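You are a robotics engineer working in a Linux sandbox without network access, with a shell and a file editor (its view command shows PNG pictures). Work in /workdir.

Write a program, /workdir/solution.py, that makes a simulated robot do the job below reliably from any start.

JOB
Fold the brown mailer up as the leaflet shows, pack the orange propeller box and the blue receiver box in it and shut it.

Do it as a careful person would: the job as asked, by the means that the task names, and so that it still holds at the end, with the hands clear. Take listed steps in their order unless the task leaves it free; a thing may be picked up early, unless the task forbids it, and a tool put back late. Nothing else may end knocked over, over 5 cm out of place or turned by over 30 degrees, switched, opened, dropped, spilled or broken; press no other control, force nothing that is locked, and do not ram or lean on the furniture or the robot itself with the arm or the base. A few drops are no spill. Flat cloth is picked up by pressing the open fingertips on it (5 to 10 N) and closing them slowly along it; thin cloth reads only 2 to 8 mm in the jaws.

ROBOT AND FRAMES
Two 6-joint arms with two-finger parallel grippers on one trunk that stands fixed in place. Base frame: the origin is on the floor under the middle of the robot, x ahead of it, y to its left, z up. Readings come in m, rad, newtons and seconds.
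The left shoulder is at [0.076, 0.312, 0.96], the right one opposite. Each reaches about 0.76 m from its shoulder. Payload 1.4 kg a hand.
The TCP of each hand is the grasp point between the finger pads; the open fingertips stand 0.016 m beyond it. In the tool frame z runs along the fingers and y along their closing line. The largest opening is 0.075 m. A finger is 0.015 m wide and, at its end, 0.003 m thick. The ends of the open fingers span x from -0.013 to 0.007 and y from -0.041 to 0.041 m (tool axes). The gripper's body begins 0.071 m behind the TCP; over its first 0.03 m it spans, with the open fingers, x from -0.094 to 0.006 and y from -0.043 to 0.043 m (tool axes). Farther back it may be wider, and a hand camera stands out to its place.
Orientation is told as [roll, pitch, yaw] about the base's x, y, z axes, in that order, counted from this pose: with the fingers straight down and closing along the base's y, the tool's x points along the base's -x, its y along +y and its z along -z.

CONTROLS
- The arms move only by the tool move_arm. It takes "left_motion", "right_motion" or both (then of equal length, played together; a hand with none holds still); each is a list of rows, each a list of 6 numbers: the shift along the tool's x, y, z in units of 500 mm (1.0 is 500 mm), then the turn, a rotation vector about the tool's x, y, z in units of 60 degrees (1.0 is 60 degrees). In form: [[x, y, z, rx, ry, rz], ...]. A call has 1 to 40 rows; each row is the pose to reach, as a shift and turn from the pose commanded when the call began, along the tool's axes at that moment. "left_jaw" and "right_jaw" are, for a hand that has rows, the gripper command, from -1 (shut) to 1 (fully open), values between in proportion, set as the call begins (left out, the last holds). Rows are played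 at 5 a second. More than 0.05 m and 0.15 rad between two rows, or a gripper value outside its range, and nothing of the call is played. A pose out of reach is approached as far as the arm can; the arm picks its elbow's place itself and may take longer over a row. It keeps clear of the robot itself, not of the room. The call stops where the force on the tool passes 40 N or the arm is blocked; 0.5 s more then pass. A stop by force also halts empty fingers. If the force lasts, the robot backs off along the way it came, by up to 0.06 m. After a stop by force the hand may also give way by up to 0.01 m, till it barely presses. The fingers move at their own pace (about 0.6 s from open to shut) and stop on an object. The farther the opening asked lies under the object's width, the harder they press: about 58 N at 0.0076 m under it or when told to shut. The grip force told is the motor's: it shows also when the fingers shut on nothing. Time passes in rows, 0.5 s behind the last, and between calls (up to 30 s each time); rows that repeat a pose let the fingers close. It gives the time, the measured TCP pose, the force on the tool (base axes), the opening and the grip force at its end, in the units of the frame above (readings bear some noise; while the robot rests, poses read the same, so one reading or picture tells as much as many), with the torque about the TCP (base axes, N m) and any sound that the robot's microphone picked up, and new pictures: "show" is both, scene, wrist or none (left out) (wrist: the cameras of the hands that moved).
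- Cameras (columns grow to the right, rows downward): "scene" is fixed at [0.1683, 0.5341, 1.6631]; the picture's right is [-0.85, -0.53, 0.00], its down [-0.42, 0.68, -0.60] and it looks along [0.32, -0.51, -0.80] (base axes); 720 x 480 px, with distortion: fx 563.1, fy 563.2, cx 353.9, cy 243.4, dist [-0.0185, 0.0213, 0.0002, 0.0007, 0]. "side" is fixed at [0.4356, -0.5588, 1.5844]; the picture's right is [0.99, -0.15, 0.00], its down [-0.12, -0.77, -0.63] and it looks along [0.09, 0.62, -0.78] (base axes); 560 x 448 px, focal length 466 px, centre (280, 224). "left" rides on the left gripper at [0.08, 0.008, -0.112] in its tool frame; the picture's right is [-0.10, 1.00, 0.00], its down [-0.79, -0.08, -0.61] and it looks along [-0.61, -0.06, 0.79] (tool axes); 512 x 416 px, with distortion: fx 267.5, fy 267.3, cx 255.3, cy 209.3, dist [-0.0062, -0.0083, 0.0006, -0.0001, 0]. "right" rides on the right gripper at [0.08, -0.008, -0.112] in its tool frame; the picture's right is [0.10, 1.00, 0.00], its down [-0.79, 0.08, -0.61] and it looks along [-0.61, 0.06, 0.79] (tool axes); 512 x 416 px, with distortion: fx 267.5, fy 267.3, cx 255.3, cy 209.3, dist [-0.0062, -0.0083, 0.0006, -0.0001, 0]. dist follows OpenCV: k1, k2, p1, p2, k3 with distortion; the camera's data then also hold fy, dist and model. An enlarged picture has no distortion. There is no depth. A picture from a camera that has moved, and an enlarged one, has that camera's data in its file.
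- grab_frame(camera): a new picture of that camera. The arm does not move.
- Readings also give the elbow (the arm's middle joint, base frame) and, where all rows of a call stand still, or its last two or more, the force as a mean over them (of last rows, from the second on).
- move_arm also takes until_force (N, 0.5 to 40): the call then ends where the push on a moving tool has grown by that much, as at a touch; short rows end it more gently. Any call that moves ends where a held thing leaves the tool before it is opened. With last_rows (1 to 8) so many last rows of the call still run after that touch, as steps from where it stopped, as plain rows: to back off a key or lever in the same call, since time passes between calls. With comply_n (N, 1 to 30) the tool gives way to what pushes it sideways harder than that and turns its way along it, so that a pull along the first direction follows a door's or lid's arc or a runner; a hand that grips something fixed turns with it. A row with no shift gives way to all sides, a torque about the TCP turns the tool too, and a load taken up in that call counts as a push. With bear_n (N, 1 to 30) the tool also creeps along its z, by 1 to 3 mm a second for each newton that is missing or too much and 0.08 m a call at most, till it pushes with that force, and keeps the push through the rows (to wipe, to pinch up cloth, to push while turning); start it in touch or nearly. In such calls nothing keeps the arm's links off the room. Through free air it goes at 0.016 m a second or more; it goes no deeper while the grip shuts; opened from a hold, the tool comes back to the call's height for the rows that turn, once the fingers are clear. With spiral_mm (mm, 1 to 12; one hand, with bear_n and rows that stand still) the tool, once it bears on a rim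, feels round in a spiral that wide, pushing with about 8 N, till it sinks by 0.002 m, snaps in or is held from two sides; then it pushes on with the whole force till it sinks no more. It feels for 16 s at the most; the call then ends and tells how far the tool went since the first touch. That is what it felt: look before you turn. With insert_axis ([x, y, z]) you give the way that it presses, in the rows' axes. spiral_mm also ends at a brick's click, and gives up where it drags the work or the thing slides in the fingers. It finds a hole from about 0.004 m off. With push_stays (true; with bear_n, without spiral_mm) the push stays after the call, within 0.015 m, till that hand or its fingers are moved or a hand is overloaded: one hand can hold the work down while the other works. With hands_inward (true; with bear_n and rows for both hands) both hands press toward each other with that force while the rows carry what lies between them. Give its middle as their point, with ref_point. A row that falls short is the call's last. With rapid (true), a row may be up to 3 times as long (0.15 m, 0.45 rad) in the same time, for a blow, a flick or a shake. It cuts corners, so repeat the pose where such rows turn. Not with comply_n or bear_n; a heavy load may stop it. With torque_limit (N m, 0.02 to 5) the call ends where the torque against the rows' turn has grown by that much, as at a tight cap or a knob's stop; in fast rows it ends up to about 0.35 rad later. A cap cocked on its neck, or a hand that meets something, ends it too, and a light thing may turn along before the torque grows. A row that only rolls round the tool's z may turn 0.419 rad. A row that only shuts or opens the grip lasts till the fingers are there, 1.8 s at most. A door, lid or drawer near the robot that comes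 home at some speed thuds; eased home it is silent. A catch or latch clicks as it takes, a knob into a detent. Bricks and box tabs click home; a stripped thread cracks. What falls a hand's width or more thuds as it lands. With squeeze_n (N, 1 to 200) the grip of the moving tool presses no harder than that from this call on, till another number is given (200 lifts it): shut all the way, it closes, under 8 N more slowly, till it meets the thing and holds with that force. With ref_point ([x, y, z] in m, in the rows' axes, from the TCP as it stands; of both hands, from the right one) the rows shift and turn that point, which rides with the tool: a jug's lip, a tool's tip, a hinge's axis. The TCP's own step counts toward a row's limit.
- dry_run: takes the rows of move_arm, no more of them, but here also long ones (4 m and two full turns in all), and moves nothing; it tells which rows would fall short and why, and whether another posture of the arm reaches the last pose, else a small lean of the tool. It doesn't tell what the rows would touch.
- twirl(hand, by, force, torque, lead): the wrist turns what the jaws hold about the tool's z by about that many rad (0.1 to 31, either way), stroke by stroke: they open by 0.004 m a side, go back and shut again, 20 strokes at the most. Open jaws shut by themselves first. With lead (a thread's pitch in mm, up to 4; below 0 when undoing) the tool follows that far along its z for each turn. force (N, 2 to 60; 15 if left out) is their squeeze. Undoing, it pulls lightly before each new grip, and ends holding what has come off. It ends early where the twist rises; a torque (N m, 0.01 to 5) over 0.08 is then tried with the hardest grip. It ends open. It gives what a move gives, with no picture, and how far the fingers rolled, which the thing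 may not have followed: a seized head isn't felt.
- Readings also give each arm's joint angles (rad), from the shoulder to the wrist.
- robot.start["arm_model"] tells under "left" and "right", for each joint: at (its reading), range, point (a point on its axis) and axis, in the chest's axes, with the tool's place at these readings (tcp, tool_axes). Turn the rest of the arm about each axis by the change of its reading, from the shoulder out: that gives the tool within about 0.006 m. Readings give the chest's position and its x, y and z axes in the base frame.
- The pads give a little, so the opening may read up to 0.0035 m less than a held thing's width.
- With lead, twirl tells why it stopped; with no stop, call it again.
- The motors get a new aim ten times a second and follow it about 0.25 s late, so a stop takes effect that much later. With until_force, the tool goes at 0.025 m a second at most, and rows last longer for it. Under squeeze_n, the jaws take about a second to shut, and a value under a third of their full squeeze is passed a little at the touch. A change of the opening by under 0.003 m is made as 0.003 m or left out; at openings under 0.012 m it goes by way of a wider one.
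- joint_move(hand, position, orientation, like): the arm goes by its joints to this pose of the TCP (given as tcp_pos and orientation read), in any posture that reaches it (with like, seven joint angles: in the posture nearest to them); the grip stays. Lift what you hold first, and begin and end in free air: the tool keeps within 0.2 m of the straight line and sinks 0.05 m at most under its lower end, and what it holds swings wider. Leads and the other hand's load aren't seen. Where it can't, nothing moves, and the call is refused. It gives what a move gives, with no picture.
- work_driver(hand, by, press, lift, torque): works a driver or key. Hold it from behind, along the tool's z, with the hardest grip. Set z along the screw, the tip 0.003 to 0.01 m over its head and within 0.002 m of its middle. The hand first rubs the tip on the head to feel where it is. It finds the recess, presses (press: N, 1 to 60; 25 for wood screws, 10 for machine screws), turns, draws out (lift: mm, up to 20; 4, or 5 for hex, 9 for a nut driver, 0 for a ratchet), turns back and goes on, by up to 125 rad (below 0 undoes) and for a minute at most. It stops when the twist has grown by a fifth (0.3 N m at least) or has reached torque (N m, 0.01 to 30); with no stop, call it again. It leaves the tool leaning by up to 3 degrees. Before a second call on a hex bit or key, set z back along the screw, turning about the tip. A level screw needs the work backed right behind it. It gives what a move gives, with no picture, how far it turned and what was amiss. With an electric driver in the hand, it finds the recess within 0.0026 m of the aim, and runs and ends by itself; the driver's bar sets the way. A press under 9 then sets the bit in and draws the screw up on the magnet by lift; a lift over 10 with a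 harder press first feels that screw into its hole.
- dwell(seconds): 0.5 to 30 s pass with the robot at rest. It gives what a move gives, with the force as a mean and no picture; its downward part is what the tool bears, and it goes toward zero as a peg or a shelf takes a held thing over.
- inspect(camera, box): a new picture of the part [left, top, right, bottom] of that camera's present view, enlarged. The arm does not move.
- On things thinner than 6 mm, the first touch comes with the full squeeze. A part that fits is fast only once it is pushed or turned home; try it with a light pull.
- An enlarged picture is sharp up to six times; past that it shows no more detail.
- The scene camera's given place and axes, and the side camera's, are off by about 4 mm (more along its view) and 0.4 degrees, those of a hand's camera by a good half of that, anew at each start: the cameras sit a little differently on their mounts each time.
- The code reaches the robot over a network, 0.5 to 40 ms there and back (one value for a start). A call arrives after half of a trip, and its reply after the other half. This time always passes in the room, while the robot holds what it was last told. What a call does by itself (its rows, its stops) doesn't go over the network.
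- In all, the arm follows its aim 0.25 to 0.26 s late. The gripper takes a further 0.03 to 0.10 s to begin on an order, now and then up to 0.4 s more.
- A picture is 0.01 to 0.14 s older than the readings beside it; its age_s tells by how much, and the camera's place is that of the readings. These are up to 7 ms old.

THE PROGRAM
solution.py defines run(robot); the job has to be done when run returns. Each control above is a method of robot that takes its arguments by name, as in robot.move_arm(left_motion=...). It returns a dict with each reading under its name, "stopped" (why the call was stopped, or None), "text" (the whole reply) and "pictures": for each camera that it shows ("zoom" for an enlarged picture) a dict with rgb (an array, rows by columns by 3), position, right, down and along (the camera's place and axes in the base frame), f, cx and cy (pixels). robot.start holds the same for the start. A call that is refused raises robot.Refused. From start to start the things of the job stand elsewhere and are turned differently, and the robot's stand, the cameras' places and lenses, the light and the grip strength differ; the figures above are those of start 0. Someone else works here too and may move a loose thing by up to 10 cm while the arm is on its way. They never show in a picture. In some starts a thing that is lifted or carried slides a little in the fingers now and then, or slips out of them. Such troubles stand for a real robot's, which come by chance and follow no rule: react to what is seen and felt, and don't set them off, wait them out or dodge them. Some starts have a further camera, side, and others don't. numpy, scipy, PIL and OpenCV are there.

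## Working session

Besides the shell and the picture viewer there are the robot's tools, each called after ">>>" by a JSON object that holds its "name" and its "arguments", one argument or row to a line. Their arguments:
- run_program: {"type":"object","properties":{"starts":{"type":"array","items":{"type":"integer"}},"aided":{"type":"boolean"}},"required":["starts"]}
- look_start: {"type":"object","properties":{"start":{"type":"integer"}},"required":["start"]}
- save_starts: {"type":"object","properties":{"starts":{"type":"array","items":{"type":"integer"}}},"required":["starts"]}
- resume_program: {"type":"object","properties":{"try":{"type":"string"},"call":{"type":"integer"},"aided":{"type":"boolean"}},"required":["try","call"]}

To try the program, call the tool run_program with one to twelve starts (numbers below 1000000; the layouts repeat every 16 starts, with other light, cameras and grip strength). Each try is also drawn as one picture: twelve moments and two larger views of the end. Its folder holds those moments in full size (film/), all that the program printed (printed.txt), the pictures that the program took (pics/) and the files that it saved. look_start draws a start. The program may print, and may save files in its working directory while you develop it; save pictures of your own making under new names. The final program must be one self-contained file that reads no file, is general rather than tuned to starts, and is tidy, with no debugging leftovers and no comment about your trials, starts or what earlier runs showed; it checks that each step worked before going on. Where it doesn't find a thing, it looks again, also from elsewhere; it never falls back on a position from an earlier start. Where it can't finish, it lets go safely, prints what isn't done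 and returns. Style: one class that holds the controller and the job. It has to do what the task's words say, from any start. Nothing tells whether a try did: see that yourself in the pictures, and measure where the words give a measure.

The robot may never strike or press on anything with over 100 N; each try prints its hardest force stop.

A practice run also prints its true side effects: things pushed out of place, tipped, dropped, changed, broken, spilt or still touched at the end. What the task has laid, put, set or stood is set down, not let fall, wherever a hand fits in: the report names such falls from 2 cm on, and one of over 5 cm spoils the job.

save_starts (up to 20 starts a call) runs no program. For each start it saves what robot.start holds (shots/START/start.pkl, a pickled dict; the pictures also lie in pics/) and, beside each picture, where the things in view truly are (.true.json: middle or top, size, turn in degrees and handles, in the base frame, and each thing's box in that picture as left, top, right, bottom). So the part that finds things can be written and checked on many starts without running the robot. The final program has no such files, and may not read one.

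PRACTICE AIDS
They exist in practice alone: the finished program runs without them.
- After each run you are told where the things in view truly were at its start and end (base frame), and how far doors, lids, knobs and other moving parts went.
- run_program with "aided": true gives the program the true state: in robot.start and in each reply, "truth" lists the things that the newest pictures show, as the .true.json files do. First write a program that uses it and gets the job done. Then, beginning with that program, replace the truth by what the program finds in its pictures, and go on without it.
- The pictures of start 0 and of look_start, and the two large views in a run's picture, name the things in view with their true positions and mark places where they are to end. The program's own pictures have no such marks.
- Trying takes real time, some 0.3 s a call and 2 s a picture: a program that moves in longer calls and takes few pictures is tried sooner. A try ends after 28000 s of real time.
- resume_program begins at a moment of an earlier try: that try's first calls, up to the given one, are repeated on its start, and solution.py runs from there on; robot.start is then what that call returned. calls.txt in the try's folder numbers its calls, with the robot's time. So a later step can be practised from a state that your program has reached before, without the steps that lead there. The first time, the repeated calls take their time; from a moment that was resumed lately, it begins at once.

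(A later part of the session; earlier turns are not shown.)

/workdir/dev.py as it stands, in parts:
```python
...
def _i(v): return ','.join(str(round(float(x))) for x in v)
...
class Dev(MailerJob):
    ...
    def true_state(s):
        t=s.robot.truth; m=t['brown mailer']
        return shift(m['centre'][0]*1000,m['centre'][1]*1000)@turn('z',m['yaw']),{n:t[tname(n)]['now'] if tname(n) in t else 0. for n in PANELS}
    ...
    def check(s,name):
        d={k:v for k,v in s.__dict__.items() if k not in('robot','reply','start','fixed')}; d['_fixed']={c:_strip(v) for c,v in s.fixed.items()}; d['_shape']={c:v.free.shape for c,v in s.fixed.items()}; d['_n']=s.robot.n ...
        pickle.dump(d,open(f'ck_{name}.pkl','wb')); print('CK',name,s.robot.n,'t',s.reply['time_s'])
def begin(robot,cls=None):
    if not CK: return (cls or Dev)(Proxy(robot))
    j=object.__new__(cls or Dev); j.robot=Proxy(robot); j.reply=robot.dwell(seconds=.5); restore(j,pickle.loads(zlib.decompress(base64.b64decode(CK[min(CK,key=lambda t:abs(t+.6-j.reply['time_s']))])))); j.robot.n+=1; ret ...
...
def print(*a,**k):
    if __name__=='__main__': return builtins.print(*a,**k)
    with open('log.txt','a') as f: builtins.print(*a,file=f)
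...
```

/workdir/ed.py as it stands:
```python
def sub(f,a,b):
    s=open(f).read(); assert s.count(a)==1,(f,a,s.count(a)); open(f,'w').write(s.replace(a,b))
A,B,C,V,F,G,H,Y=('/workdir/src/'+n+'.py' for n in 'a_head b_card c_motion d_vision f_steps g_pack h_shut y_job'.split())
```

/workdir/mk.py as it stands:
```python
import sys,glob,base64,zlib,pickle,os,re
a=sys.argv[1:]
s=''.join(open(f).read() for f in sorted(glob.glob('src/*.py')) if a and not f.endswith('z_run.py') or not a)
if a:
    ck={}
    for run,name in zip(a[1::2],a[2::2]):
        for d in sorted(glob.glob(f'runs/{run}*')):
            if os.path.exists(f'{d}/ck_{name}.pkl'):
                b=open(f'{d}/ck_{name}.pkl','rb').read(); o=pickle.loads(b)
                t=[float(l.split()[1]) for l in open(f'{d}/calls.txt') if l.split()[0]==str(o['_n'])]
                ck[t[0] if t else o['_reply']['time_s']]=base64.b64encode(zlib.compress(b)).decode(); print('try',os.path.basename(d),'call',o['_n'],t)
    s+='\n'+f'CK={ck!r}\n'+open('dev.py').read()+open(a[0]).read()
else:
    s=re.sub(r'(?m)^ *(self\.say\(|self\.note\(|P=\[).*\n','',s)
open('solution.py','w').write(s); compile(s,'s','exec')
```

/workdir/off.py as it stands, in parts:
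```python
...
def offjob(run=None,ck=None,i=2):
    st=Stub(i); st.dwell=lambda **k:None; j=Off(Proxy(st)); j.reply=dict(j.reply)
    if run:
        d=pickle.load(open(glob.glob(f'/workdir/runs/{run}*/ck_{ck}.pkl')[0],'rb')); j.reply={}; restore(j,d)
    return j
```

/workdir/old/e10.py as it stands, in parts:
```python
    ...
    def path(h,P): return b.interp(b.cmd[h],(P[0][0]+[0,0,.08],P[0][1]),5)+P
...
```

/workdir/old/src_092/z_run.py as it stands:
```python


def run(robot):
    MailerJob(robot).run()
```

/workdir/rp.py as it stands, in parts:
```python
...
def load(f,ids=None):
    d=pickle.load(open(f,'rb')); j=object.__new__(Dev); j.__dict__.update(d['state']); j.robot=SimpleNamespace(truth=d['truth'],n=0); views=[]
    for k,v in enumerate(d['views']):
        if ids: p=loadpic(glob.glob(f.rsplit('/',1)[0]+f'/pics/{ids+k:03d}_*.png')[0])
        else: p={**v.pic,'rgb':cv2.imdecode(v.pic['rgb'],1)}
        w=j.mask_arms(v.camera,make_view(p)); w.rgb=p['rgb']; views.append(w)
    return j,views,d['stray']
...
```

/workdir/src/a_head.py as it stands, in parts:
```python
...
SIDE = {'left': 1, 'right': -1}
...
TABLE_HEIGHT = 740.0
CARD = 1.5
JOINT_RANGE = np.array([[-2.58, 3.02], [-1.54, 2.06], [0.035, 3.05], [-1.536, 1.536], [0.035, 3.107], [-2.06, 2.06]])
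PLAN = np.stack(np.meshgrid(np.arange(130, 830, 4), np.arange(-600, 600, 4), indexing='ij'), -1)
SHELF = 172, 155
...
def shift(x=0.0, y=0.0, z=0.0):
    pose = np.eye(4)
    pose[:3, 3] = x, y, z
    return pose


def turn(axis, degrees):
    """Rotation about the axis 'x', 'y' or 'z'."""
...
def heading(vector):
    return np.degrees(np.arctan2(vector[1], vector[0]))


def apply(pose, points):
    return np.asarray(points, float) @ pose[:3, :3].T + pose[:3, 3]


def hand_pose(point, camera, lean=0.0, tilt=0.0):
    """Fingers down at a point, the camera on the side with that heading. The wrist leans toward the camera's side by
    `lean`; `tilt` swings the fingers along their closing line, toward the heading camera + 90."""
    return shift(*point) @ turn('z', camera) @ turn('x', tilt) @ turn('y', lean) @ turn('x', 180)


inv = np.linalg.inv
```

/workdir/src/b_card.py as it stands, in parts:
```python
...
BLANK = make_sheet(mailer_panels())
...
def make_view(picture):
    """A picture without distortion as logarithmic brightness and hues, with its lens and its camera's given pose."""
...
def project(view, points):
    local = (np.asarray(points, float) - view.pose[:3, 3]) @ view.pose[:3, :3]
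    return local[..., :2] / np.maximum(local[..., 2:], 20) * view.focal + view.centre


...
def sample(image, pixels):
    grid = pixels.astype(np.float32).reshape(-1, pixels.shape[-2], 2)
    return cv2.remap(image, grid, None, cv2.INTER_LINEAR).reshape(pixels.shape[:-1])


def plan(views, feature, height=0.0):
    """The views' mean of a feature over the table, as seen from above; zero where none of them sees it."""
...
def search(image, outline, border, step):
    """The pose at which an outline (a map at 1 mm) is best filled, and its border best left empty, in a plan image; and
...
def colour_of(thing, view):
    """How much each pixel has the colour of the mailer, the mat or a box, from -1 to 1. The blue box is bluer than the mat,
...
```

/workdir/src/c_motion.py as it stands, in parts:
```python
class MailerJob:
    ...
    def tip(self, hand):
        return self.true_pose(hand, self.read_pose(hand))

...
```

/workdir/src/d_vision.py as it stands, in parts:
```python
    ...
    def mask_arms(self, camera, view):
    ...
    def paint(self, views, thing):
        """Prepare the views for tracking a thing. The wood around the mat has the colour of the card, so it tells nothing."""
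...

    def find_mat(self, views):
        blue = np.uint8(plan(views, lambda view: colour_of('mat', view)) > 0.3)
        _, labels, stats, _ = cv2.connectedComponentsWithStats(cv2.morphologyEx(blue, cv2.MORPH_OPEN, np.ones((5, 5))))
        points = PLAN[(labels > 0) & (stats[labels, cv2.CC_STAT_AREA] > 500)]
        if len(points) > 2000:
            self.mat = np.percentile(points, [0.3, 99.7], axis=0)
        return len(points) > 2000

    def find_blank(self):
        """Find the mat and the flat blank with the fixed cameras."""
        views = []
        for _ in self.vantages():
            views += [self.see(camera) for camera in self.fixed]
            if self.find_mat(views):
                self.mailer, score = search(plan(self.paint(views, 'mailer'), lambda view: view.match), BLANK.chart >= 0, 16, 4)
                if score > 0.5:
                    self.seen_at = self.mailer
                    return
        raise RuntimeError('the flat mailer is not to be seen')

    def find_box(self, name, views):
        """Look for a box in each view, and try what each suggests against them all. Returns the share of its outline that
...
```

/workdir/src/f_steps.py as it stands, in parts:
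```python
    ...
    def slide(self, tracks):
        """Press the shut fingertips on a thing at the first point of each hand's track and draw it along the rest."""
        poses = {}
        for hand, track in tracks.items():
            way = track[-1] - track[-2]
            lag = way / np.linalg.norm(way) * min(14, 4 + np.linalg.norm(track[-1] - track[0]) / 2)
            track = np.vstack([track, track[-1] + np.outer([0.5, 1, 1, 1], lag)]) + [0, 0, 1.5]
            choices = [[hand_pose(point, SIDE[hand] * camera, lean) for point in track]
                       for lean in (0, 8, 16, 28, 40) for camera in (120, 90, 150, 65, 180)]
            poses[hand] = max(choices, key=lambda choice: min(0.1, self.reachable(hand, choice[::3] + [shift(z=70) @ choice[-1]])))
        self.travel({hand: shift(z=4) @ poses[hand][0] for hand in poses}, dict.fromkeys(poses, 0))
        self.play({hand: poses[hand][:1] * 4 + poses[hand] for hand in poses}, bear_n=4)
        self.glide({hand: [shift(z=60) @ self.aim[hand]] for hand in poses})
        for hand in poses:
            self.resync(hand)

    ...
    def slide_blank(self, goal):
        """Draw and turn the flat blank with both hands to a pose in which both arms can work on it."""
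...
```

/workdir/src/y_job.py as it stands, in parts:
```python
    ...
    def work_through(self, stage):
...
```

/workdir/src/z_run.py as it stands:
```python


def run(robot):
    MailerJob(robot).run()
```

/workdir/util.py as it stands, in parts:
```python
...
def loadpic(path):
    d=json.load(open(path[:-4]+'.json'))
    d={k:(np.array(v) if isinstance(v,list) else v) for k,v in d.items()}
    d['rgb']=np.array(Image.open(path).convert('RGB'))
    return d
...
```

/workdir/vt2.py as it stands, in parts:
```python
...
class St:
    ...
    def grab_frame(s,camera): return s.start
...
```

```bash
cd /workdir && ls runs/093_start103/pics | head -8; cat > t9.py <<'EOF'
exec(open('rp.py').read())
run=sys.argv[1]
fs=sorted(glob.glob(f'runs/{run}/pics/*.png'))
fs=[f for f in fs if not os.path.basename(f).startswith('000') and ('scene' in f or 'side' in f)][:2]
print(fs)
j=offjob(run,'prepare')
for h in SIDE: j.aim[h]=hand_pose([300,330*SIDE[h],165],150*SIDE[h],14)
views=[]
for f in fs:
    p=loadpic(f); v=j.mask_arms(f.split('_')[-1][:-4],make_view(p)); v.rgb=p['rgb']; views.append(v)
b=plan(views,lambda v:colour_of('mat',v))
ims=[v.rgb for v in views]+[np.dstack([np.uint8(127+127*colour_of('mat',v)*v.free)]*3) for v in views]+[cv2.resize(np.dstack([np.uint8(127+127*b)]*3)[::-1,::-1],None,fx=2,fy=2)]
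csheet(ims,2,'v/a.png')
EOF
sed -i '1a import os' t9.py; python t9.py 093_start103
```

```text
000_left.json
000_left.png
000_right.json
000_right.png
000_scene.json
000_scene.png
000_side.json
000_side.png
['runs/093_start103/pics/002_scene.png', 'runs/093_start103/pics/003_side.png']
```

View /workdir/v/a.png

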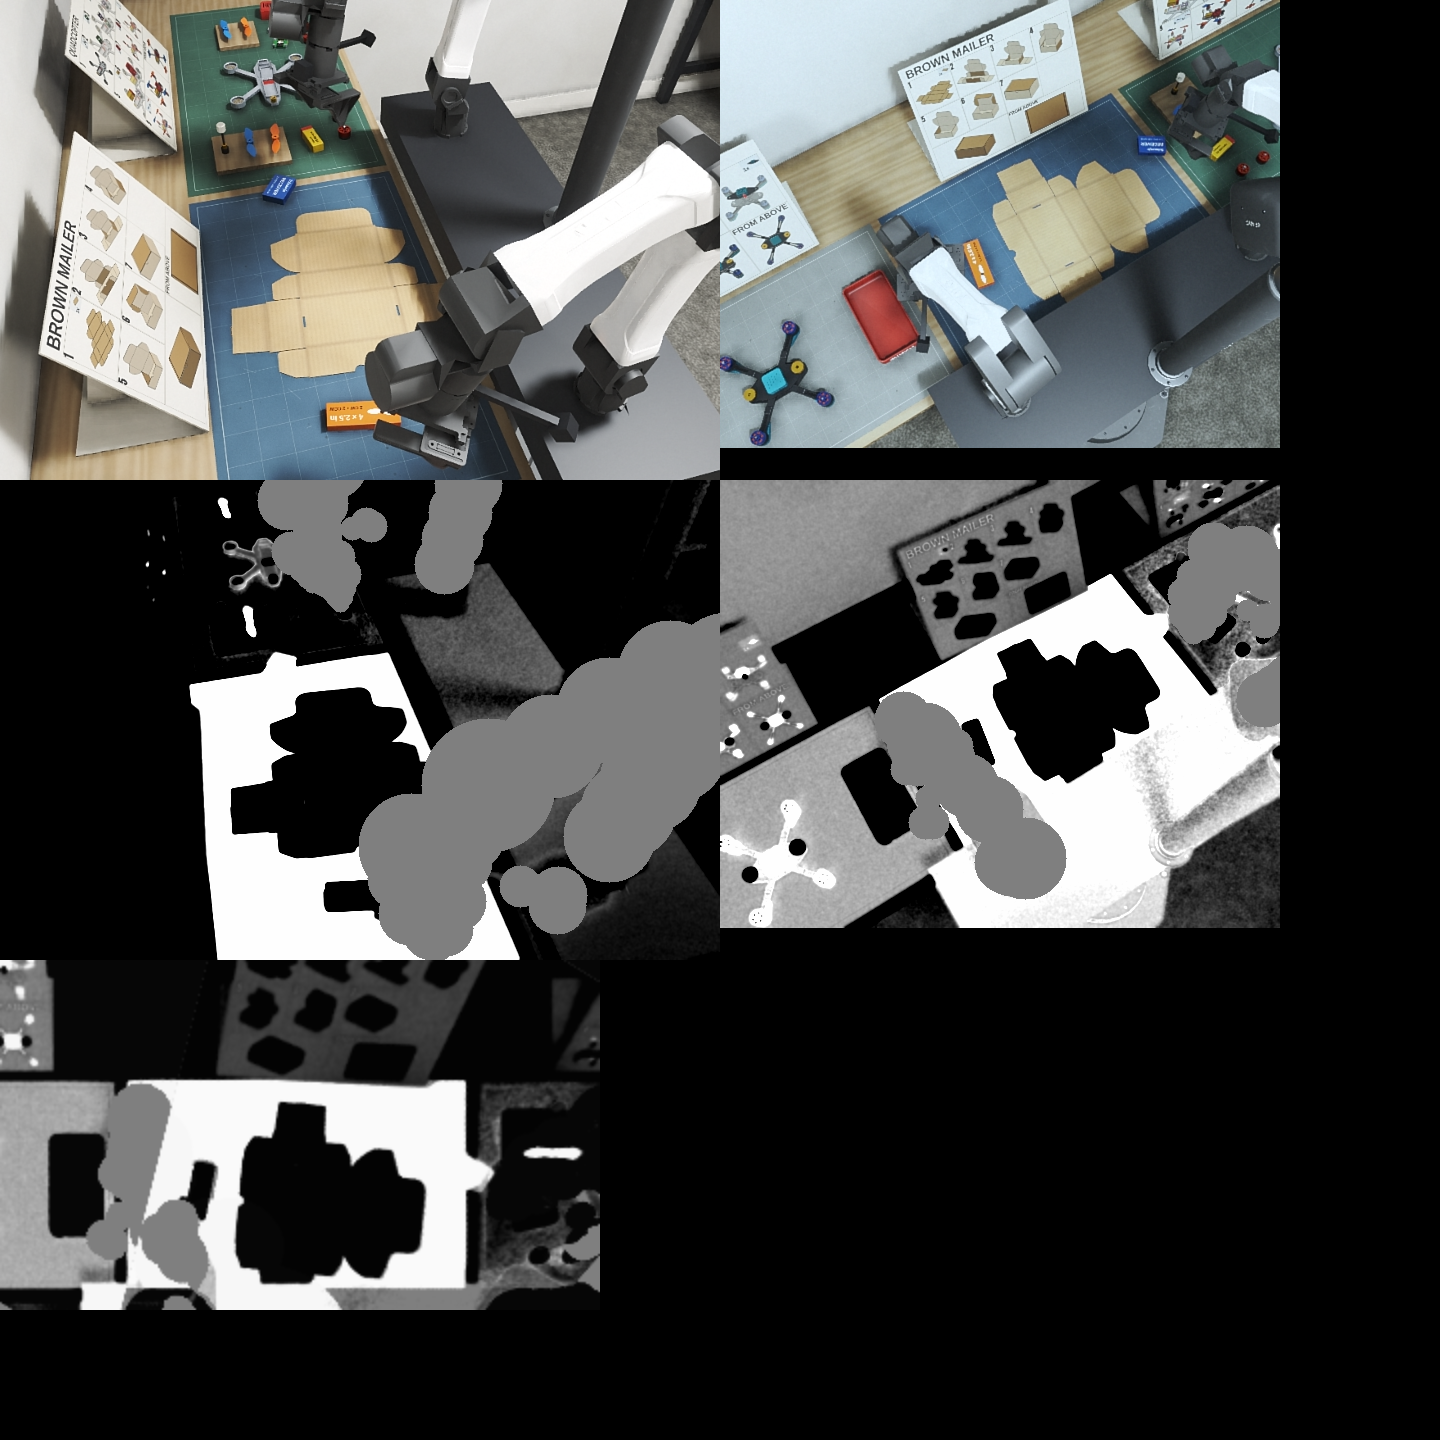

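```bash
cd /workdir && for d in runs/08[5-9]_* runs/09[0-2]_*; do s=${d##*start}; echo "$((s%16)) $(basename $d) $(grep -c joint_move $d/calls.txt)"; done | sort -n | awk '{a[$1]=a[$1]" "$3/2} END{for(k=0;k<16;k++) print k":"a[k]}'; ls shots/0/pics; python - <<'EOF'
import json,glob
d=json.load(open(glob.glob('/workdir/shots/0/pics/*scene.true.json')[0]))
print(type(d)); t=d if isinstance(d,list) else d.get('truth',d)
print([x['name'] for x in t] if isinstance(t,list) else list(t))
EOF
```

```text
0: 4 4 4 4 4
1: 4 2 2
2: 7 7 7
3: 5 4 6.5 3.5 4
4: 2 1.5 2 2 2
5: 1.5 3.5 2.5 2.5
6: 3.5 3.5 2.5
7: 1 1 9
8: 2 4 2 1
9: 2 2.5 2.5
10: 0 2 4 2.5 2
11: 4 6 8 3 3
12: 0 2 2
13: 0 0 2 2
14: 0.5 3.5 6.5 3.5
15: 3.5 3.5
000_left.json
000_left.png
000_left.true.json
000_right.json
000_right.png
000_right.true.json
000_scene.json
000_scene.png
000_scene.true.json
000_side.json
000_side.png
000_side.true.json
<class 'dict'>
['time_s', 'things']
```

>>> {"name": "save_starts", "arguments": {
  "starts": [200,201,202,203,204,205,206,207,208,209,210,211,212,213,214,215,216,217,218,219]
}}

```text
shots/200: start.pkl, pics/000_scene.true.json, pics/000_right.true.json, pics/000_left.true.json, pics/000_side.true.json
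shots/201: start.pkl, pics/000_scene.true.json, pics/000_right.true.json, pics/000_left.true.json, pics/000_side.true.json
shots/202: start.pkl, pics/000_scene.true.json, pics/000_right.true.json, pics/000_left.true.json, pics/000_side.true.json
shots/203: start.pkl, pics/000_scene.true.json, pics/000_right.true.json, pics/000_left.true.json, pics/000_side.true.json
shots/204: start.pkl, pics/000_scene.true.json, pics/000_right.true.json, pics/000_left.true.json, pics/000_side.true.json
shots/205: start.pkl, pics/000_scene.true.json, pics/000_right.true.json, pics/000_left.true.json, pics/000_side.true.json
shots/206: start.pkl, pics/000_scene.true.json, pics/000_right.true.json, pics/000_left.true.json, pics/000_side.true.json
shots/207: start.pkl, pics/000_scene.true.json, pics/000_right.true.json, pics/000_left.true.json, pics/000_side.true.json
shots/208: start.pkl, pics/000_scene.true.json, pics/000_right.true.json, pics/000_left.true.json, pics/000_side.true.json
shots/209: start.pkl, pics/000_scene.true.json, pics/000_right.true.json, pics/000_left.true.json, pics/000_side.true.json
shots/210: start.pkl, pics/000_scene.true.json, pics/000_right.true.json, pics/000_left.true.json, pics/000_side.true.json
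shots/211: start.pkl, pics/000_scene.true.json, pics/000_right.true.json, pics/000_left.true.json, pics/000_side.true.json
shots/212: start.pkl, pics/000_scene.true.json, pics/000_right.true.json, pics/000_left.true.json, pics/000_side.true.json
shots/213: start.pkl, pics/000_scene.true.json, pics/000_right.true.json, pics/000_left.true.json, pics/000_side.true.json
shots/214: start.pkl, pics/000_scene.true.json, pics/000_right.true.json, pics/000_left.true.json, pics/000_side.true.json
shots/215: start.pkl, pics/000_scene.true.json, pics/000_right.true.json, pics/000_left.true.json, pics/000_side.true.json
shots/216: start.pkl, pics/000_scene.true.json, pics/000_right.true.json, pics/000_left.true.json, pics/000_side.true.json
shots/217: start.pkl, pics/000_scene.true.json, pics/000_right.true.json, pics/000_left.true.json, pics/000_side.true.json
shots/218: start.pkl, pics/000_scene.true.json, pics/000_right.true.json, pics/000_left.true.json, pics/000_side.true.json
shots/219: start.pkl, pics/000_scene.true.json, pics/000_right.true.json, pics/000_left.true.json, pics/000_side.true.json
```

>>> {"name": "save_starts", "arguments": {
  "starts": [220,221,222,223,224,225,226,227,228,229,230,231,232,233,234,235,236,237,238,239]
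}}

```text
shots/220: start.pkl, pics/000_scene.true.json, pics/000_right.true.json, pics/000_left.true.json, pics/000_side.true.json
shots/221: start.pkl, pics/000_scene.true.json, pics/000_right.true.json, pics/000_left.true.json, pics/000_side.true.json
shots/222: start.pkl, pics/000_scene.true.json, pics/000_right.true.json, pics/000_left.true.json, pics/000_side.true.json
shots/223: start.pkl, pics/000_scene.true.json, pics/000_right.true.json, pics/000_left.true.json, pics/000_side.true.json
shots/224: start.pkl, pics/000_scene.true.json, pics/000_right.true.json, pics/000_left.true.json, pics/000_side.true.json
shots/225: start.pkl, pics/000_scene.true.json, pics/000_right.true.json, pics/000_left.true.json, pics/000_side.true.json
shots/226: start.pkl, pics/000_scene.true.json, pics/000_right.true.json, pics/000_left.true.json, pics/000_side.true.json
shots/227: start.pkl, pics/000_scene.true.json, pics/000_right.true.json, pics/000_left.true.json, pics/000_side.true.json
shots/228: start.pkl, pics/000_scene.true.json, pics/000_right.true.json, pics/000_left.true.json, pics/000_side.true.json
shots/229: start.pkl, pics/000_scene.true.json, pics/000_right.true.json, pics/000_left.true.json, pics/000_side.true.json
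shots/230: start.pkl, pics/000_scene.true.json, pics/000_right.true.json, pics/000_left.true.json, pics/000_side.true.json
shots/231: start.pkl, pics/000_scene.true.json, pics/000_right.true.json, pics/000_left.true.json, pics/000_side.true.json
shots/232: start.pkl, pics/000_scene.true.json, pics/000_right.true.json, pics/000_left.true.json, pics/000_side.true.json
shots/233: start.pkl, pics/000_scene.true.json, pics/000_right.true.json, pics/000_left.true.json, pics/000_side.true.json
shots/234: start.pkl, pics/000_scene.true.json, pics/000_right.true.json, pics/000_left.true.json, pics/000_side.true.json
shots/235: start.pkl, pics/000_scene.true.json, pics/000_right.true.json, pics/000_left.true.json, pics/000_side.true.json
shots/236: start.pkl, pics/000_scene.true.json, pics/000_right.true.json, pics/000_left.true.json, pics/000_side.true.json
shots/237: start.pkl, pics/000_scene.true.json, pics/000_right.true.json, pics/000_left.true.json, pics/000_side.true.json
shots/238: start.pkl, pics/000_scene.true.json, pics/000_right.true.json, pics/000_left.true.json, pics/000_side.true.json
shots/239: start.pkl, pics/000_scene.true.json, pics/000_right.true.json, pics/000_left.true.json, pics/000_side.true.json
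```

```bash
cd /workdir && cat > t10.py <<'EOF'
exec(open('rp.py').read())
import os
rows=[]
for i in sorted(map(int,os.listdir('shots'))):
    if not os.path.exists(f'shots/{i}/start.pkl'): continue
    j=offjob(i=i); tr={}
    for f in glob.glob(f'shots/{i}/pics/*.true.json'):
        for t in json.load(open(f))['things']: tr[t['name']]=t
    m=tr['brown mailer']; M=shift(m['centre'][0]*1000,m['centre'][1]*1000)@turn('z',m['yaw'])
    ch=np.uint8(BLANK.chart>=0); ins=cv2.erode(ch,np.ones((21,21))); ring=cv2.dilate(ch,np.ones((51,51)))-cv2.dilate(ch,np.ones((21,21)))
    for cam,p in j.robot.start['pictures'].items():
        v=j.mask_arms(cam,make_view(p)); o=[]
        for msk in (ins,ring):
            r,c=np.nonzero(msk[::6,::6]); P=apply(M,np.c_[c*6-300,r*6-300,0*r]); px=project(v,P); ok=sample(v.free,px)>.99
            if ok.sum()<60: break
            o+=[np.median(sample(im,px)[ok]) for im in (v.light,v.warmth,v.green)]
        else: rows.append((i,cam,*o))
pickle.dump(rows,open('cast.pkl','wb'))
np.set_printoptions(precision=2)
for cam in ('scene','side','left','right'):
    A=np.array([r[2:] for r in rows if r[1]==cam]); print(cam,len(A))
    for n,X in (('card',A[:,:3]),('mat',A[:,3:]),('diff',A[:,:3]-A[:,3:])): print('  ',n,*np.percentile(X,[0,5,50,95,100],axis=0).T)
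EOF
python t10.py
```

```text
scene 76
   card [4.84 5.03 5.21 5.36 5.45] [0.19 0.24 0.39 0.57 0.63] [0.04 0.06 0.09 0.13 0.14]
   mat [4.3  4.47 4.69 4.92 5.08] [-0.56 -0.52 -0.38 -0.25 -0.22] [-0.    0.01  0.04  0.07  0.08]
   diff [0.24 0.29 0.5  0.71 0.75] [0.51 0.64 0.77 0.91 0.97] [0.02 0.03 0.05 0.08 0.09]
side 76
   card [4.95 5.04 5.22 5.37 5.53] [0.12 0.22 0.38 0.5  0.89] [0.05 0.06 0.09 0.12 0.15]
   mat [4.27 4.41 4.74 4.99 5.21] [-0.6  -0.51 -0.38 -0.21  0.  ] [0.   0.01 0.04 0.07 0.09]
   diff [0.17 0.27 0.45 0.75 0.86] [0.49 0.57 0.77 0.88 0.92] [0.01 0.02 0.05 0.08 0.1 ]
left 71
   card [4.84 4.97 5.25 5.42 5.5 ] [0.16 0.19 0.35 0.54 0.61] [0.04 0.05 0.08 0.12 0.14]
   mat [4.5  4.55 4.88 5.27 5.43] [-0.57 -0.5  -0.36  0.17  0.26] [-0.01  0.01  0.05  0.07  0.08]
   diff [-0.11 -0.01  0.35  0.63  0.7 ] [0.05 0.16 0.71 0.93 0.97] [-0.    0.01  0.04  0.07  0.09]
right 70
   card [4.93 5.04 5.2  5.38 5.41] [0.2  0.25 0.37 0.52 0.59] [0.04 0.06 0.09 0.12 0.15]
   mat [4.39 4.53 4.74 4.96 5.04] [-0.58 -0.52 -0.39 -0.28 -0.  ] [-0.01  0.02  0.04  0.07  0.09]
   diff [0.15 0.24 0.48 0.68 0.82] [0.39 0.62 0.77 0.92 0.94] [0.02 0.02 0.05 0.08 0.09]
```

```bash
cd /workdir && cat > t11.py <<'EOF'
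exec(open('rp.py').read())
import os
def edges(im):
    best=[]
    S=cv2.integral(im)
    def box(x0,x1,y0,y1): return S[x1,y1]-S[x0,y1]-S[x1,y0]+S[x0,y0]
    return S
for i in sorted(map(int,os.listdir('shots'))):
    if not os.path.exists(f'shots/{i}/start.pkl'): continue
    j=offjob(i=i)
    views=[j.mask_arms(c,make_view(p)) for c,p in j.robot.start['pictures'].items() if c not in SIDE]
    j.find_mat(views); old=j.mat.copy()
    im=plan(views,lambda v:colour_of('mat',v))
    res=[]
    for w in range(100,110):
        for h in range(164,174):
            a=cv2.boxFilter(im,-1,(h,w),normalize=False,borderType=cv2.BORDER_CONSTANT)
            b=cv2.boxFilter(im,-1,(h+8,w+8),normalize=False,borderType=cv2.BORDER_CONSTANT)
            c=cv2.boxFilter(im,-1,(h-8,w-8),normalize=False,borderType=cv2.BORDER_CONSTANT)
            _,s,_,(col,row)=cv2.minMaxLoc(2*a-b-c); res.append((s/(8*(w+h)),w*4,h*4,*PLAN[row,col]))
    s,w,h,x,y=max(res)
    print(i%16,i,'%.2f'%s,w,h,x,y,'old',_i(old.mean(0)),_i(np.ptp(old,axis=0)),flush=True)
EOF
python t11.py | sort -n | awk '{printf "%s | ", $0; if (NR%2==0) print ""}'
```

```text
0 0 1.14 416 676 586 56 old 584,54 412,676 | 0 16 1.04 412 680 578 68 old 580,62 404,676 | 
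0 208 1.10 416 676 582 60 old 580,58 412,676 | 0 224 1.04 416 680 578 60 old 578,56 408,680 | 
0 32 1.14 408 680 578 56 old 576,48 404,680 | 1 1 0.96 420 676 434 4 old 436,-12 412,704 | 
1 17 1.21 420 680 438 12 old 438,-8 416,712 | 1 209 1.47 416 676 434 8 old 432,-10 412,708 | 
1 225 1.55 416 680 430 8 old 428,-12 412,712 | 1 33 1.41 416 680 434 -8 old 432,-42 412,740 | 
2 18 1.57 420 688 482 -84 old 482,-86 416,684 | 2 2 1.44 420 692 478 -92 old 478,-90 416,684 | 
2 210 1.40 412 684 478 -84 old 472,-86 412,676 | 2 226 1.33 412 676 482 -96 old 478,-106 408,652 | 
2 34 1.49 416 672 482 -96 old 480,-98 412,668 | 3 19 1.04 412 672 382 56 old 402,28 368,696 | 
3 211 1.04 416 688 382 56 old 388,38 396,716 | 3 227 1.28 416 680 390 60 old 390,42 416,708 | 
3 3 1.42 416 680 378 56 old 378,40 408,704 | 3 35 0.99 400 672 386 64 old 394,44 376,696 | 
4 20 1.57 420 676 478 -48 old 478,-46 416,668 | 4 212 1.62 416 672 478 -48 old 476,-48 412,664 | 
4 228 1.37 416 672 486 -44 old 482,-42 416,660 | 4 4 1.60 416 676 478 -40 old 474,-42 408,668 | 
5 21 1.06 416 684 430 20 old 426,10 416,660 | 5 213 1.10 420 672 430 16 old 432,12 412,664 | 
5 229 1.40 412 676 426 4 old 426,4 408,672 | 5 5 1.22 420 676 430 8 old 432,8 412,672 | 
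6 214 1.04 416 672 434 12 old 432,8 412,664 | 6 22 1.58 416 680 426 12 old 424,10 412,676 | 
6 230 1.04 400 680 434 12 old 432,10 396,676 | 6 6 1.23 420 676 430 8 old 428,8 412,664 | 
7 215 1.27 412 676 378 8 old 378,0 408,680 | 7 23 1.04 408 680 382 8 old 404,0 356,688 | 
7 231 1.29 408 668 382 4 old 382,-6 408,684 | 7 7 1.44 408 672 382 8 old 382,-14 408,709 | 
8 200 1.37 416 672 430 -92 old 428,-96 412,672 | 8 216 1.30 416 684 434 -96 old 432,-96 412,680 | 
8 232 1.20 412 668 430 -96 old 430,-100 408,671 | 8 24 1.24 412 668 430 -92 old 428,-94 412,668 | 
8 8 0.85 420 668 422 -88 old 420,-74 412,636 | 9 201 1.55 416 656 478 -84 old 476,-86 412,652 | 
9 217 1.58 416 676 482 -100 old 480,-100 412,672 | 9 233 1.50 424 680 482 -92 old 478,-94 424,676 | 
9 25 1.37 424 672 482 -100 old 480,-104 404,664 | 9 9 1.50 416 680 478 -88 old 474,-90 416,676 | 
10 10 1.34 416 656 530 52 old 526,48 408,656 | 10 202 1.65 420 684 534 64 old 534,66 416,676 | 
10 218 1.59 416 672 526 56 old 522,54 408,668 | 10 234 1.63 416 676 534 56 old 530,56 408,672 | 
10 26 1.62 412 672 530 56 old 530,52 408,664 | 11 11 1.30 416 680 386 -40 old 384,-40 412,672 | 
11 203 1.19 412 672 382 -40 old 386,-64 400,712 | 11 219 1.17 420 656 386 -36 old 384,-76 412,719 | 
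11 235 1.05 400 668 386 -52 old 396,-50 372,660 | 11 27 1.27 416 676 378 -44 old 376,-68 404,720 | 
12 12 1.37 412 676 430 60 old 430,62 408,668 | 12 204 0.84 412 664 430 72 old 432,232 404,288 | 
12 220 0.79 416 656 426 60 old 424,92 412,584 | 12 236 1.41 416 680 434 56 old 432,54 412,676 | 
12 28 1.49 412 680 430 60 old 430,58 408,676 | 13 13 1.45 420 672 434 -92 old 432,-94 412,668 | 
13 205 1.50 424 664 438 -88 old 434,-76 416,688 | 13 221 0.91 416 680 426 -80 old 384,-212 332,416 | 
13 237 1.43 416 668 430 -92 old 428,-92 412,664 | 13 29 1.74 416 672 426 -92 old 424,-94 412,668 | 
14 14 1.52 420 668 534 -100 old 532,-100 412,664 | 14 206 1.09 424 676 538 -92 old 532,-90 412,668 | 
14 222 1.24 416 672 534 -92 old 532,-96 412,665 | 14 238 1.56 408 676 530 -88 old 524,-88 412,672 | 
14 30 1.54 420 676 530 -96 old 530,-96 416,672 | 15 15 1.32 416 676 530 12 old 528,10 412,668 | 
15 207 1.18 416 672 534 8 old 532,8 412,672 | 15 223 1.31 412 668 526 12 old 526,14 408,660 | 
15 239 1.56 416 676 534 8 old 532,6 412,668 | 15 31 1.40 412 692 522 4 old 522,6 408,692 | 
```

```bash
cd /workdir && python - <<'EOF'
from ed import *
s=open(V).read()
a=s.index("    def find_mat(self, views):"); b=s.index("    def find_blank(self):")
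s=s[:a]+'''    def find_mat(self, views):
        """Find the rectangle of the mat's size that is bluest just within its edge and least so around it."""
        blue, cells = plan(views, lambda view: colour_of('mat', view)), MAT_SIZE[::-1] // 4
        inner, whole, outer = (cv2.boxFilter(blue, -1, (cells + grow).tolist(), normalize=False, borderType=cv2.BORDER_CONSTANT)
                               for grow in (-8, 0, 8))
        _, contrast, _, (column, row) = cv2.minMaxLoc((2 * whole - inner - outer) / (8 * cells.sum()))
        self.mat = PLAN[row, column] + np.outer([-0.5, 0.5], MAT_SIZE)
        return contrast > 0.5

'''+s[b:]
open(V,'w').write(s)
sub(A,"CARD = 1.5\n","CARD = 1.5\nMAT_SIZE = np.array([412, 672])\n")
EOF
cat > t12.py <<'EOF'
exec(open('rp.py').read())
import os
part=int(sys.argv[1])
for i in sorted(map(int,os.listdir('shots')))[part::2]:
    if not os.path.exists(f'shots/{i}/start.pkl') or i<200: continue
    j=offjob(i=i); tr={}
    for f in glob.glob(f'shots/{i}/pics/*.true.json'):
        for t in json.load(open(f))['things']: tr[t['name']]=t
    m=tr['brown mailer']; M=shift(m['centre'][0]*1000,m['centre'][1]*1000)@turn('z',m['yaw'])
    j.note=lambda *a:None
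    allv={c:j.mask_arms(c,make_view(p)) for c,p in j.robot.start['pictures'].items()}
    o=[]
    for cams in (['scene'],['side'],['scene','side']):
        views=[allv[c] for c in cams]
        ok=j.find_mat(views)
        P,score=search(plan(j.paint(views,'mailer'),lambda v:v.match),BLANK.chart>=0,16,4); D=inv(M)@P
        o+=['|',int(ok),_i(j.mat.mean(0)),'%.2f'%score,'' if np.hypot(*D[:2,3])<15 and abs(heading(D[:,0]))<6 else 'BAD']
    for n,k in (('orange','orange propeller box'),('blue','blue receiver box')):
        o+=['|',n[0]]
        for cams in (['scene'],['side'],['scene','side']):
            f=j.find_box(n,[allv[c] for c in cams])
            if k in tr and f:
                e=np.hypot(*(j.box[n][:2,3]-np.array(tr[k]['centre'][:2])*1000)); o+=['%.2f'%f+('' if e<14 else '(%d%s)'%(e,'!!' if f>.17 else ''))]
            else: o+=['-']
    print(i%16,i,*o,flush=True)
EOF
(python t12.py 0 > o0.txt & python t12.py 1 > o1.txt; wait); cat o0.txt o1.txt | sort -n
```

```text
0 208 | 1 582,64 0.68  | 1 582,60 0.74  | 1 582,64 0.71  | o 0.33 0.50 0.42 | b 0.55 0.33 0.39
0 224 | 1 574,56 0.77  | 1 586,56 0.76  | 1 578,56 0.74  | o 0.42 - 0.36 | b 0.54 0.11(396) 0.51
1 209 | 1 434,8 0.61  | 1 434,12 0.56  | 1 434,12 0.80  | o - 0.62 0.59 | b 0.55 - 0.55
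1 225 | 1 426,4 0.66  | 1 430,12 0.71  | 1 430,8 0.79  | o - 0.51 0.45 | b 0.53 - 0.53
2 210 | 1 474,-80 0.76  | 1 478,-88 0.87  | 1 478,-84 0.81  | o 0.52(14!!) 0.31 0.37(14!!) | b 0.49 0.11(131) 0.41
2 226 | 1 478,-112 0.69 BAD | 1 482,-92 0.82  | 1 482,-96 0.82  | o 0.53(19!!) 0.60 0.49 | b 0.56 0.21(22!!) 0.48
3 211 | 1 378,52 0.66  | 1 370,64 0.28  | 1 378,64 0.61  | o 0.47 0.54 0.48 | b 0.09(17) 0.14(38) 0.26
3 227 | 1 390,56 0.72  | 1 398,60 0.35 BAD | 1 390,60 0.69  | o 0.62 0.32(18!!) 0.48 | b 0.48 0.18(14!!) 0.40
4 212 | 1 478,-48 0.86  | 1 478,-44 0.83  | 1 478,-48 0.84  | o 0.38 0.45 0.45 | b 0.55 0.36 0.53
4 228 | 1 474,-36 0.57  | 1 482,-44 0.75  | 1 482,-44 0.76  | o - 0.40 0.40 | b 0.24 0.25 0.31
5 213 | 1 430,20 0.78  | 1 454,16 0.42  | 1 426,16 0.75  | o 0.45 0.50 0.37 | b 0.50 0.39 0.55
5 229 | 1 426,8 0.80  | 1 426,4 0.67  | 1 426,8 0.76  | o 0.42 - 0.34 | b 0.51 0.40 0.43
6 214 | 1 434,16 0.74  | 1 426,8 0.49  | 1 430,12 0.70  | o 0.32 0.56 0.47 | b 0.47 0.12(29) 0.39
6 230 | 1 422,16 0.70  | 1 438,8 0.48  | 1 426,12 0.67  | o 0.37(14!!) 0.17 0.30(14!!) | b - - -
7 215 | 1 378,8 0.74  | 1 378,12 0.64  | 1 378,8 0.77  | o 0.17 0.49 0.43 | b 0.44 0.44 0.41
7 231 | 1 382,4 0.77  | 1 382,12 0.79  | 1 382,4 0.79  | o 0.23 0.49 0.45 | b 0.38 0.51 0.47
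8 200 | 1 426,-92 0.64  | 1 430,-92 0.57  | 1 426,-92 0.80  | o 0.45 0.49 0.35 | b 0.55 - 0.55
8 216 | 1 430,-100 0.55  | 1 430,-88 0.75  | 1 430,-88 0.77  | o 0.21 0.41 0.42 | b 0.40 - 0.40
8 232 | 1 438,-92 0.50  | 1 430,-92 0.61  | 1 430,-92 0.74  | o - 0.31 0.31 | b 0.52 - 0.49
9 201 | 1 474,-76 0.65 BAD | 1 478,-92 0.41  | 1 474,-88 0.73 BAD | o 0.26(23!!) 0.57 0.37 | b 0.50(16!!) - 0.50(16!!)
9 217 | 1 478,-96 0.69  | 1 482,-96 0.82  | 1 478,-96 0.82  | o 0.39 0.07(24) 0.38 | b - - -
9 233 | 1 486,-88 0.51  | 1 474,-96 0.81  | 1 478,-88 0.75  | o 0.61 - 0.35 | b - 0.37 0.37
10 202 | 1 534,68 0.81  | 1 538,56 0.62  | 1 534,64 0.69  | o 0.40(14!!) - 0.31(14!!) | b 0.44 0.40 0.43
10 218 | 1 522,56 0.78  | 1 526,56 0.77  | 1 522,56 0.81  | o 0.41 0.53 0.41 | b 0.46 0.43 0.42
10 234 | 1 530,56 0.79  | 1 530,60 0.76  | 1 530,56 0.79  | o 0.12 - 0.24 | b 0.51 0.11(26) 0.49
11 203 | 1 370,-44 0.67  | 1 382,-40 0.74  | 1 382,-40 0.73  | o - 0.27 0.27 | b 0.50 0.29 0.48
11 219 | 1 382,-28 0.77  | 1 390,-48 0.46 BAD | 1 382,-48 0.71  | o 0.42 0.33(15!!) 0.33 | b 0.46(14!!) 0.07(17) 0.42
11 235 | 1 382,-44 0.70  | 1 382,-48 0.71  | 1 382,-48 0.71  | o 0.42 0.36 0.34 | b 0.48 - 0.32
12 204 | 1 434,44 0.58  | 1 426,68 0.55  | 1 430,68 0.59  | o 0.30(15!!) 0.39 0.30 | b - - -
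12 220 | 1 426,52 0.57  | 1 422,68 0.68  | 1 422,52 0.65  | o 0.27 0.43 0.35 | b - - -
12 236 | 1 430,60 0.77  | 1 430,56 0.51  | 1 430,56 0.81  | o - 0.44 0.30 | b 0.48 - 0.47
13 205 | 1 434,-84 0.68 BAD | 1 430,-92 0.59  | 1 434,-92 0.68 BAD | o - 0.50 0.46 | b 0.49 - 0.49
13 221 | 1 422,-84 0.65 BAD | 0 318,-440 0.21 BAD | 1 422,-84 0.61  | o 0.34(21!!) 0.66 0.38 | b 0.44 - 0.44
13 237 | 1 426,-92 0.64  | 1 430,-88 0.75  | 1 430,-88 0.77  | o - 0.53 0.53 | b 0.50 0.15(24) 0.50
14 206 | 1 542,-88 0.71  | 1 534,-96 0.79  | 1 538,-88 0.73  | o 0.48(15!!) 0.51 0.44 | b 0.22(18!!) 0.44 0.40
14 222 | 1 534,-88 0.62  | 1 530,-92 0.65  | 1 530,-92 0.66  | o 0.50 0.45 0.39 | b 0.37 0.53 0.41
14 238 | 1 522,-84 0.74  | 1 530,-88 0.75  | 1 526,-88 0.78  | o 0.63 0.43 0.46 | b 0.63 0.29 0.50
15 207 | 1 530,12 0.80  | 1 538,8 0.75  | 1 530,8 0.77  | o 0.29 0.49 0.41 | b 0.35 0.23(19!!) 0.39
15 223 | 1 526,16 0.78  | 1 526,12 0.73  | 1 526,12 0.79  | o 0.56 0.46 0.43 | b 0.22(32!!) 0.48 0.49
15 239 | 1 530,8 0.84  | 1 530,12 0.36  | 1 530,12 0.83  | o 0.54 0.37 0.46 | b 0.24 - 0.24
```

```bash
cd /workdir && python - <<'EOF'
from ed import *
sub(F,"bear_n=4)","bear_n=self.BEAR)")
EOF
cat > x2.py <<'EOF'
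def run(robot):
    class D(Dev):
        BEAR=8
        def slide(s,tracks):
            s.robot.grab_frame(camera='scene'); M0=s.true_state()[0]
            Dev.slide(s,tracks)
            s.robot.grab_frame(camera='scene'); M1=s.true_state()[0]
            for h,t in tracks.items():
                if t[0,2]<5: print('  slide',h,_i(t[0,:2]),'>',_i(t[-1,:2]),'spot',_i(apply(inv(M0),t[0])[:2]),'len',round(np.linalg.norm(t[-1]-t[0])),'slip',round(np.linalg.norm(apply(M1@inv(M0),t[0])-t[-1])),s._end[h])
            print('now',_i([*M1[:2,3],heading(M1[:,0])]),'goal',_i([*s.crosswise[:2,3],heading(s.crosswise[:,0])]))
        def play(s,paths,jaws=None,**o):
            Dev.play(s,paths,jaws,**o)
            if 'bear_n' in o: s._end={h:'z %.1f e %s F %s'%(s.tip(h)[2,3],_i((s.tip(h)-s.aim[h])[:3,3]),_i(s.reply[h+'_force'])) for h in paths}
    j=begin(robot,D); j.VERB=0; j.QUIET=1; j.work_through(j.prepare); j.check('prepare'); j.work_through(j.clear_way); j.check('clear_way'); print('mat',j.mat.ravel())
    j.slide_blank(j.crosswise)
EOF
python mk.py x2.py
```

```text
(no output)
```

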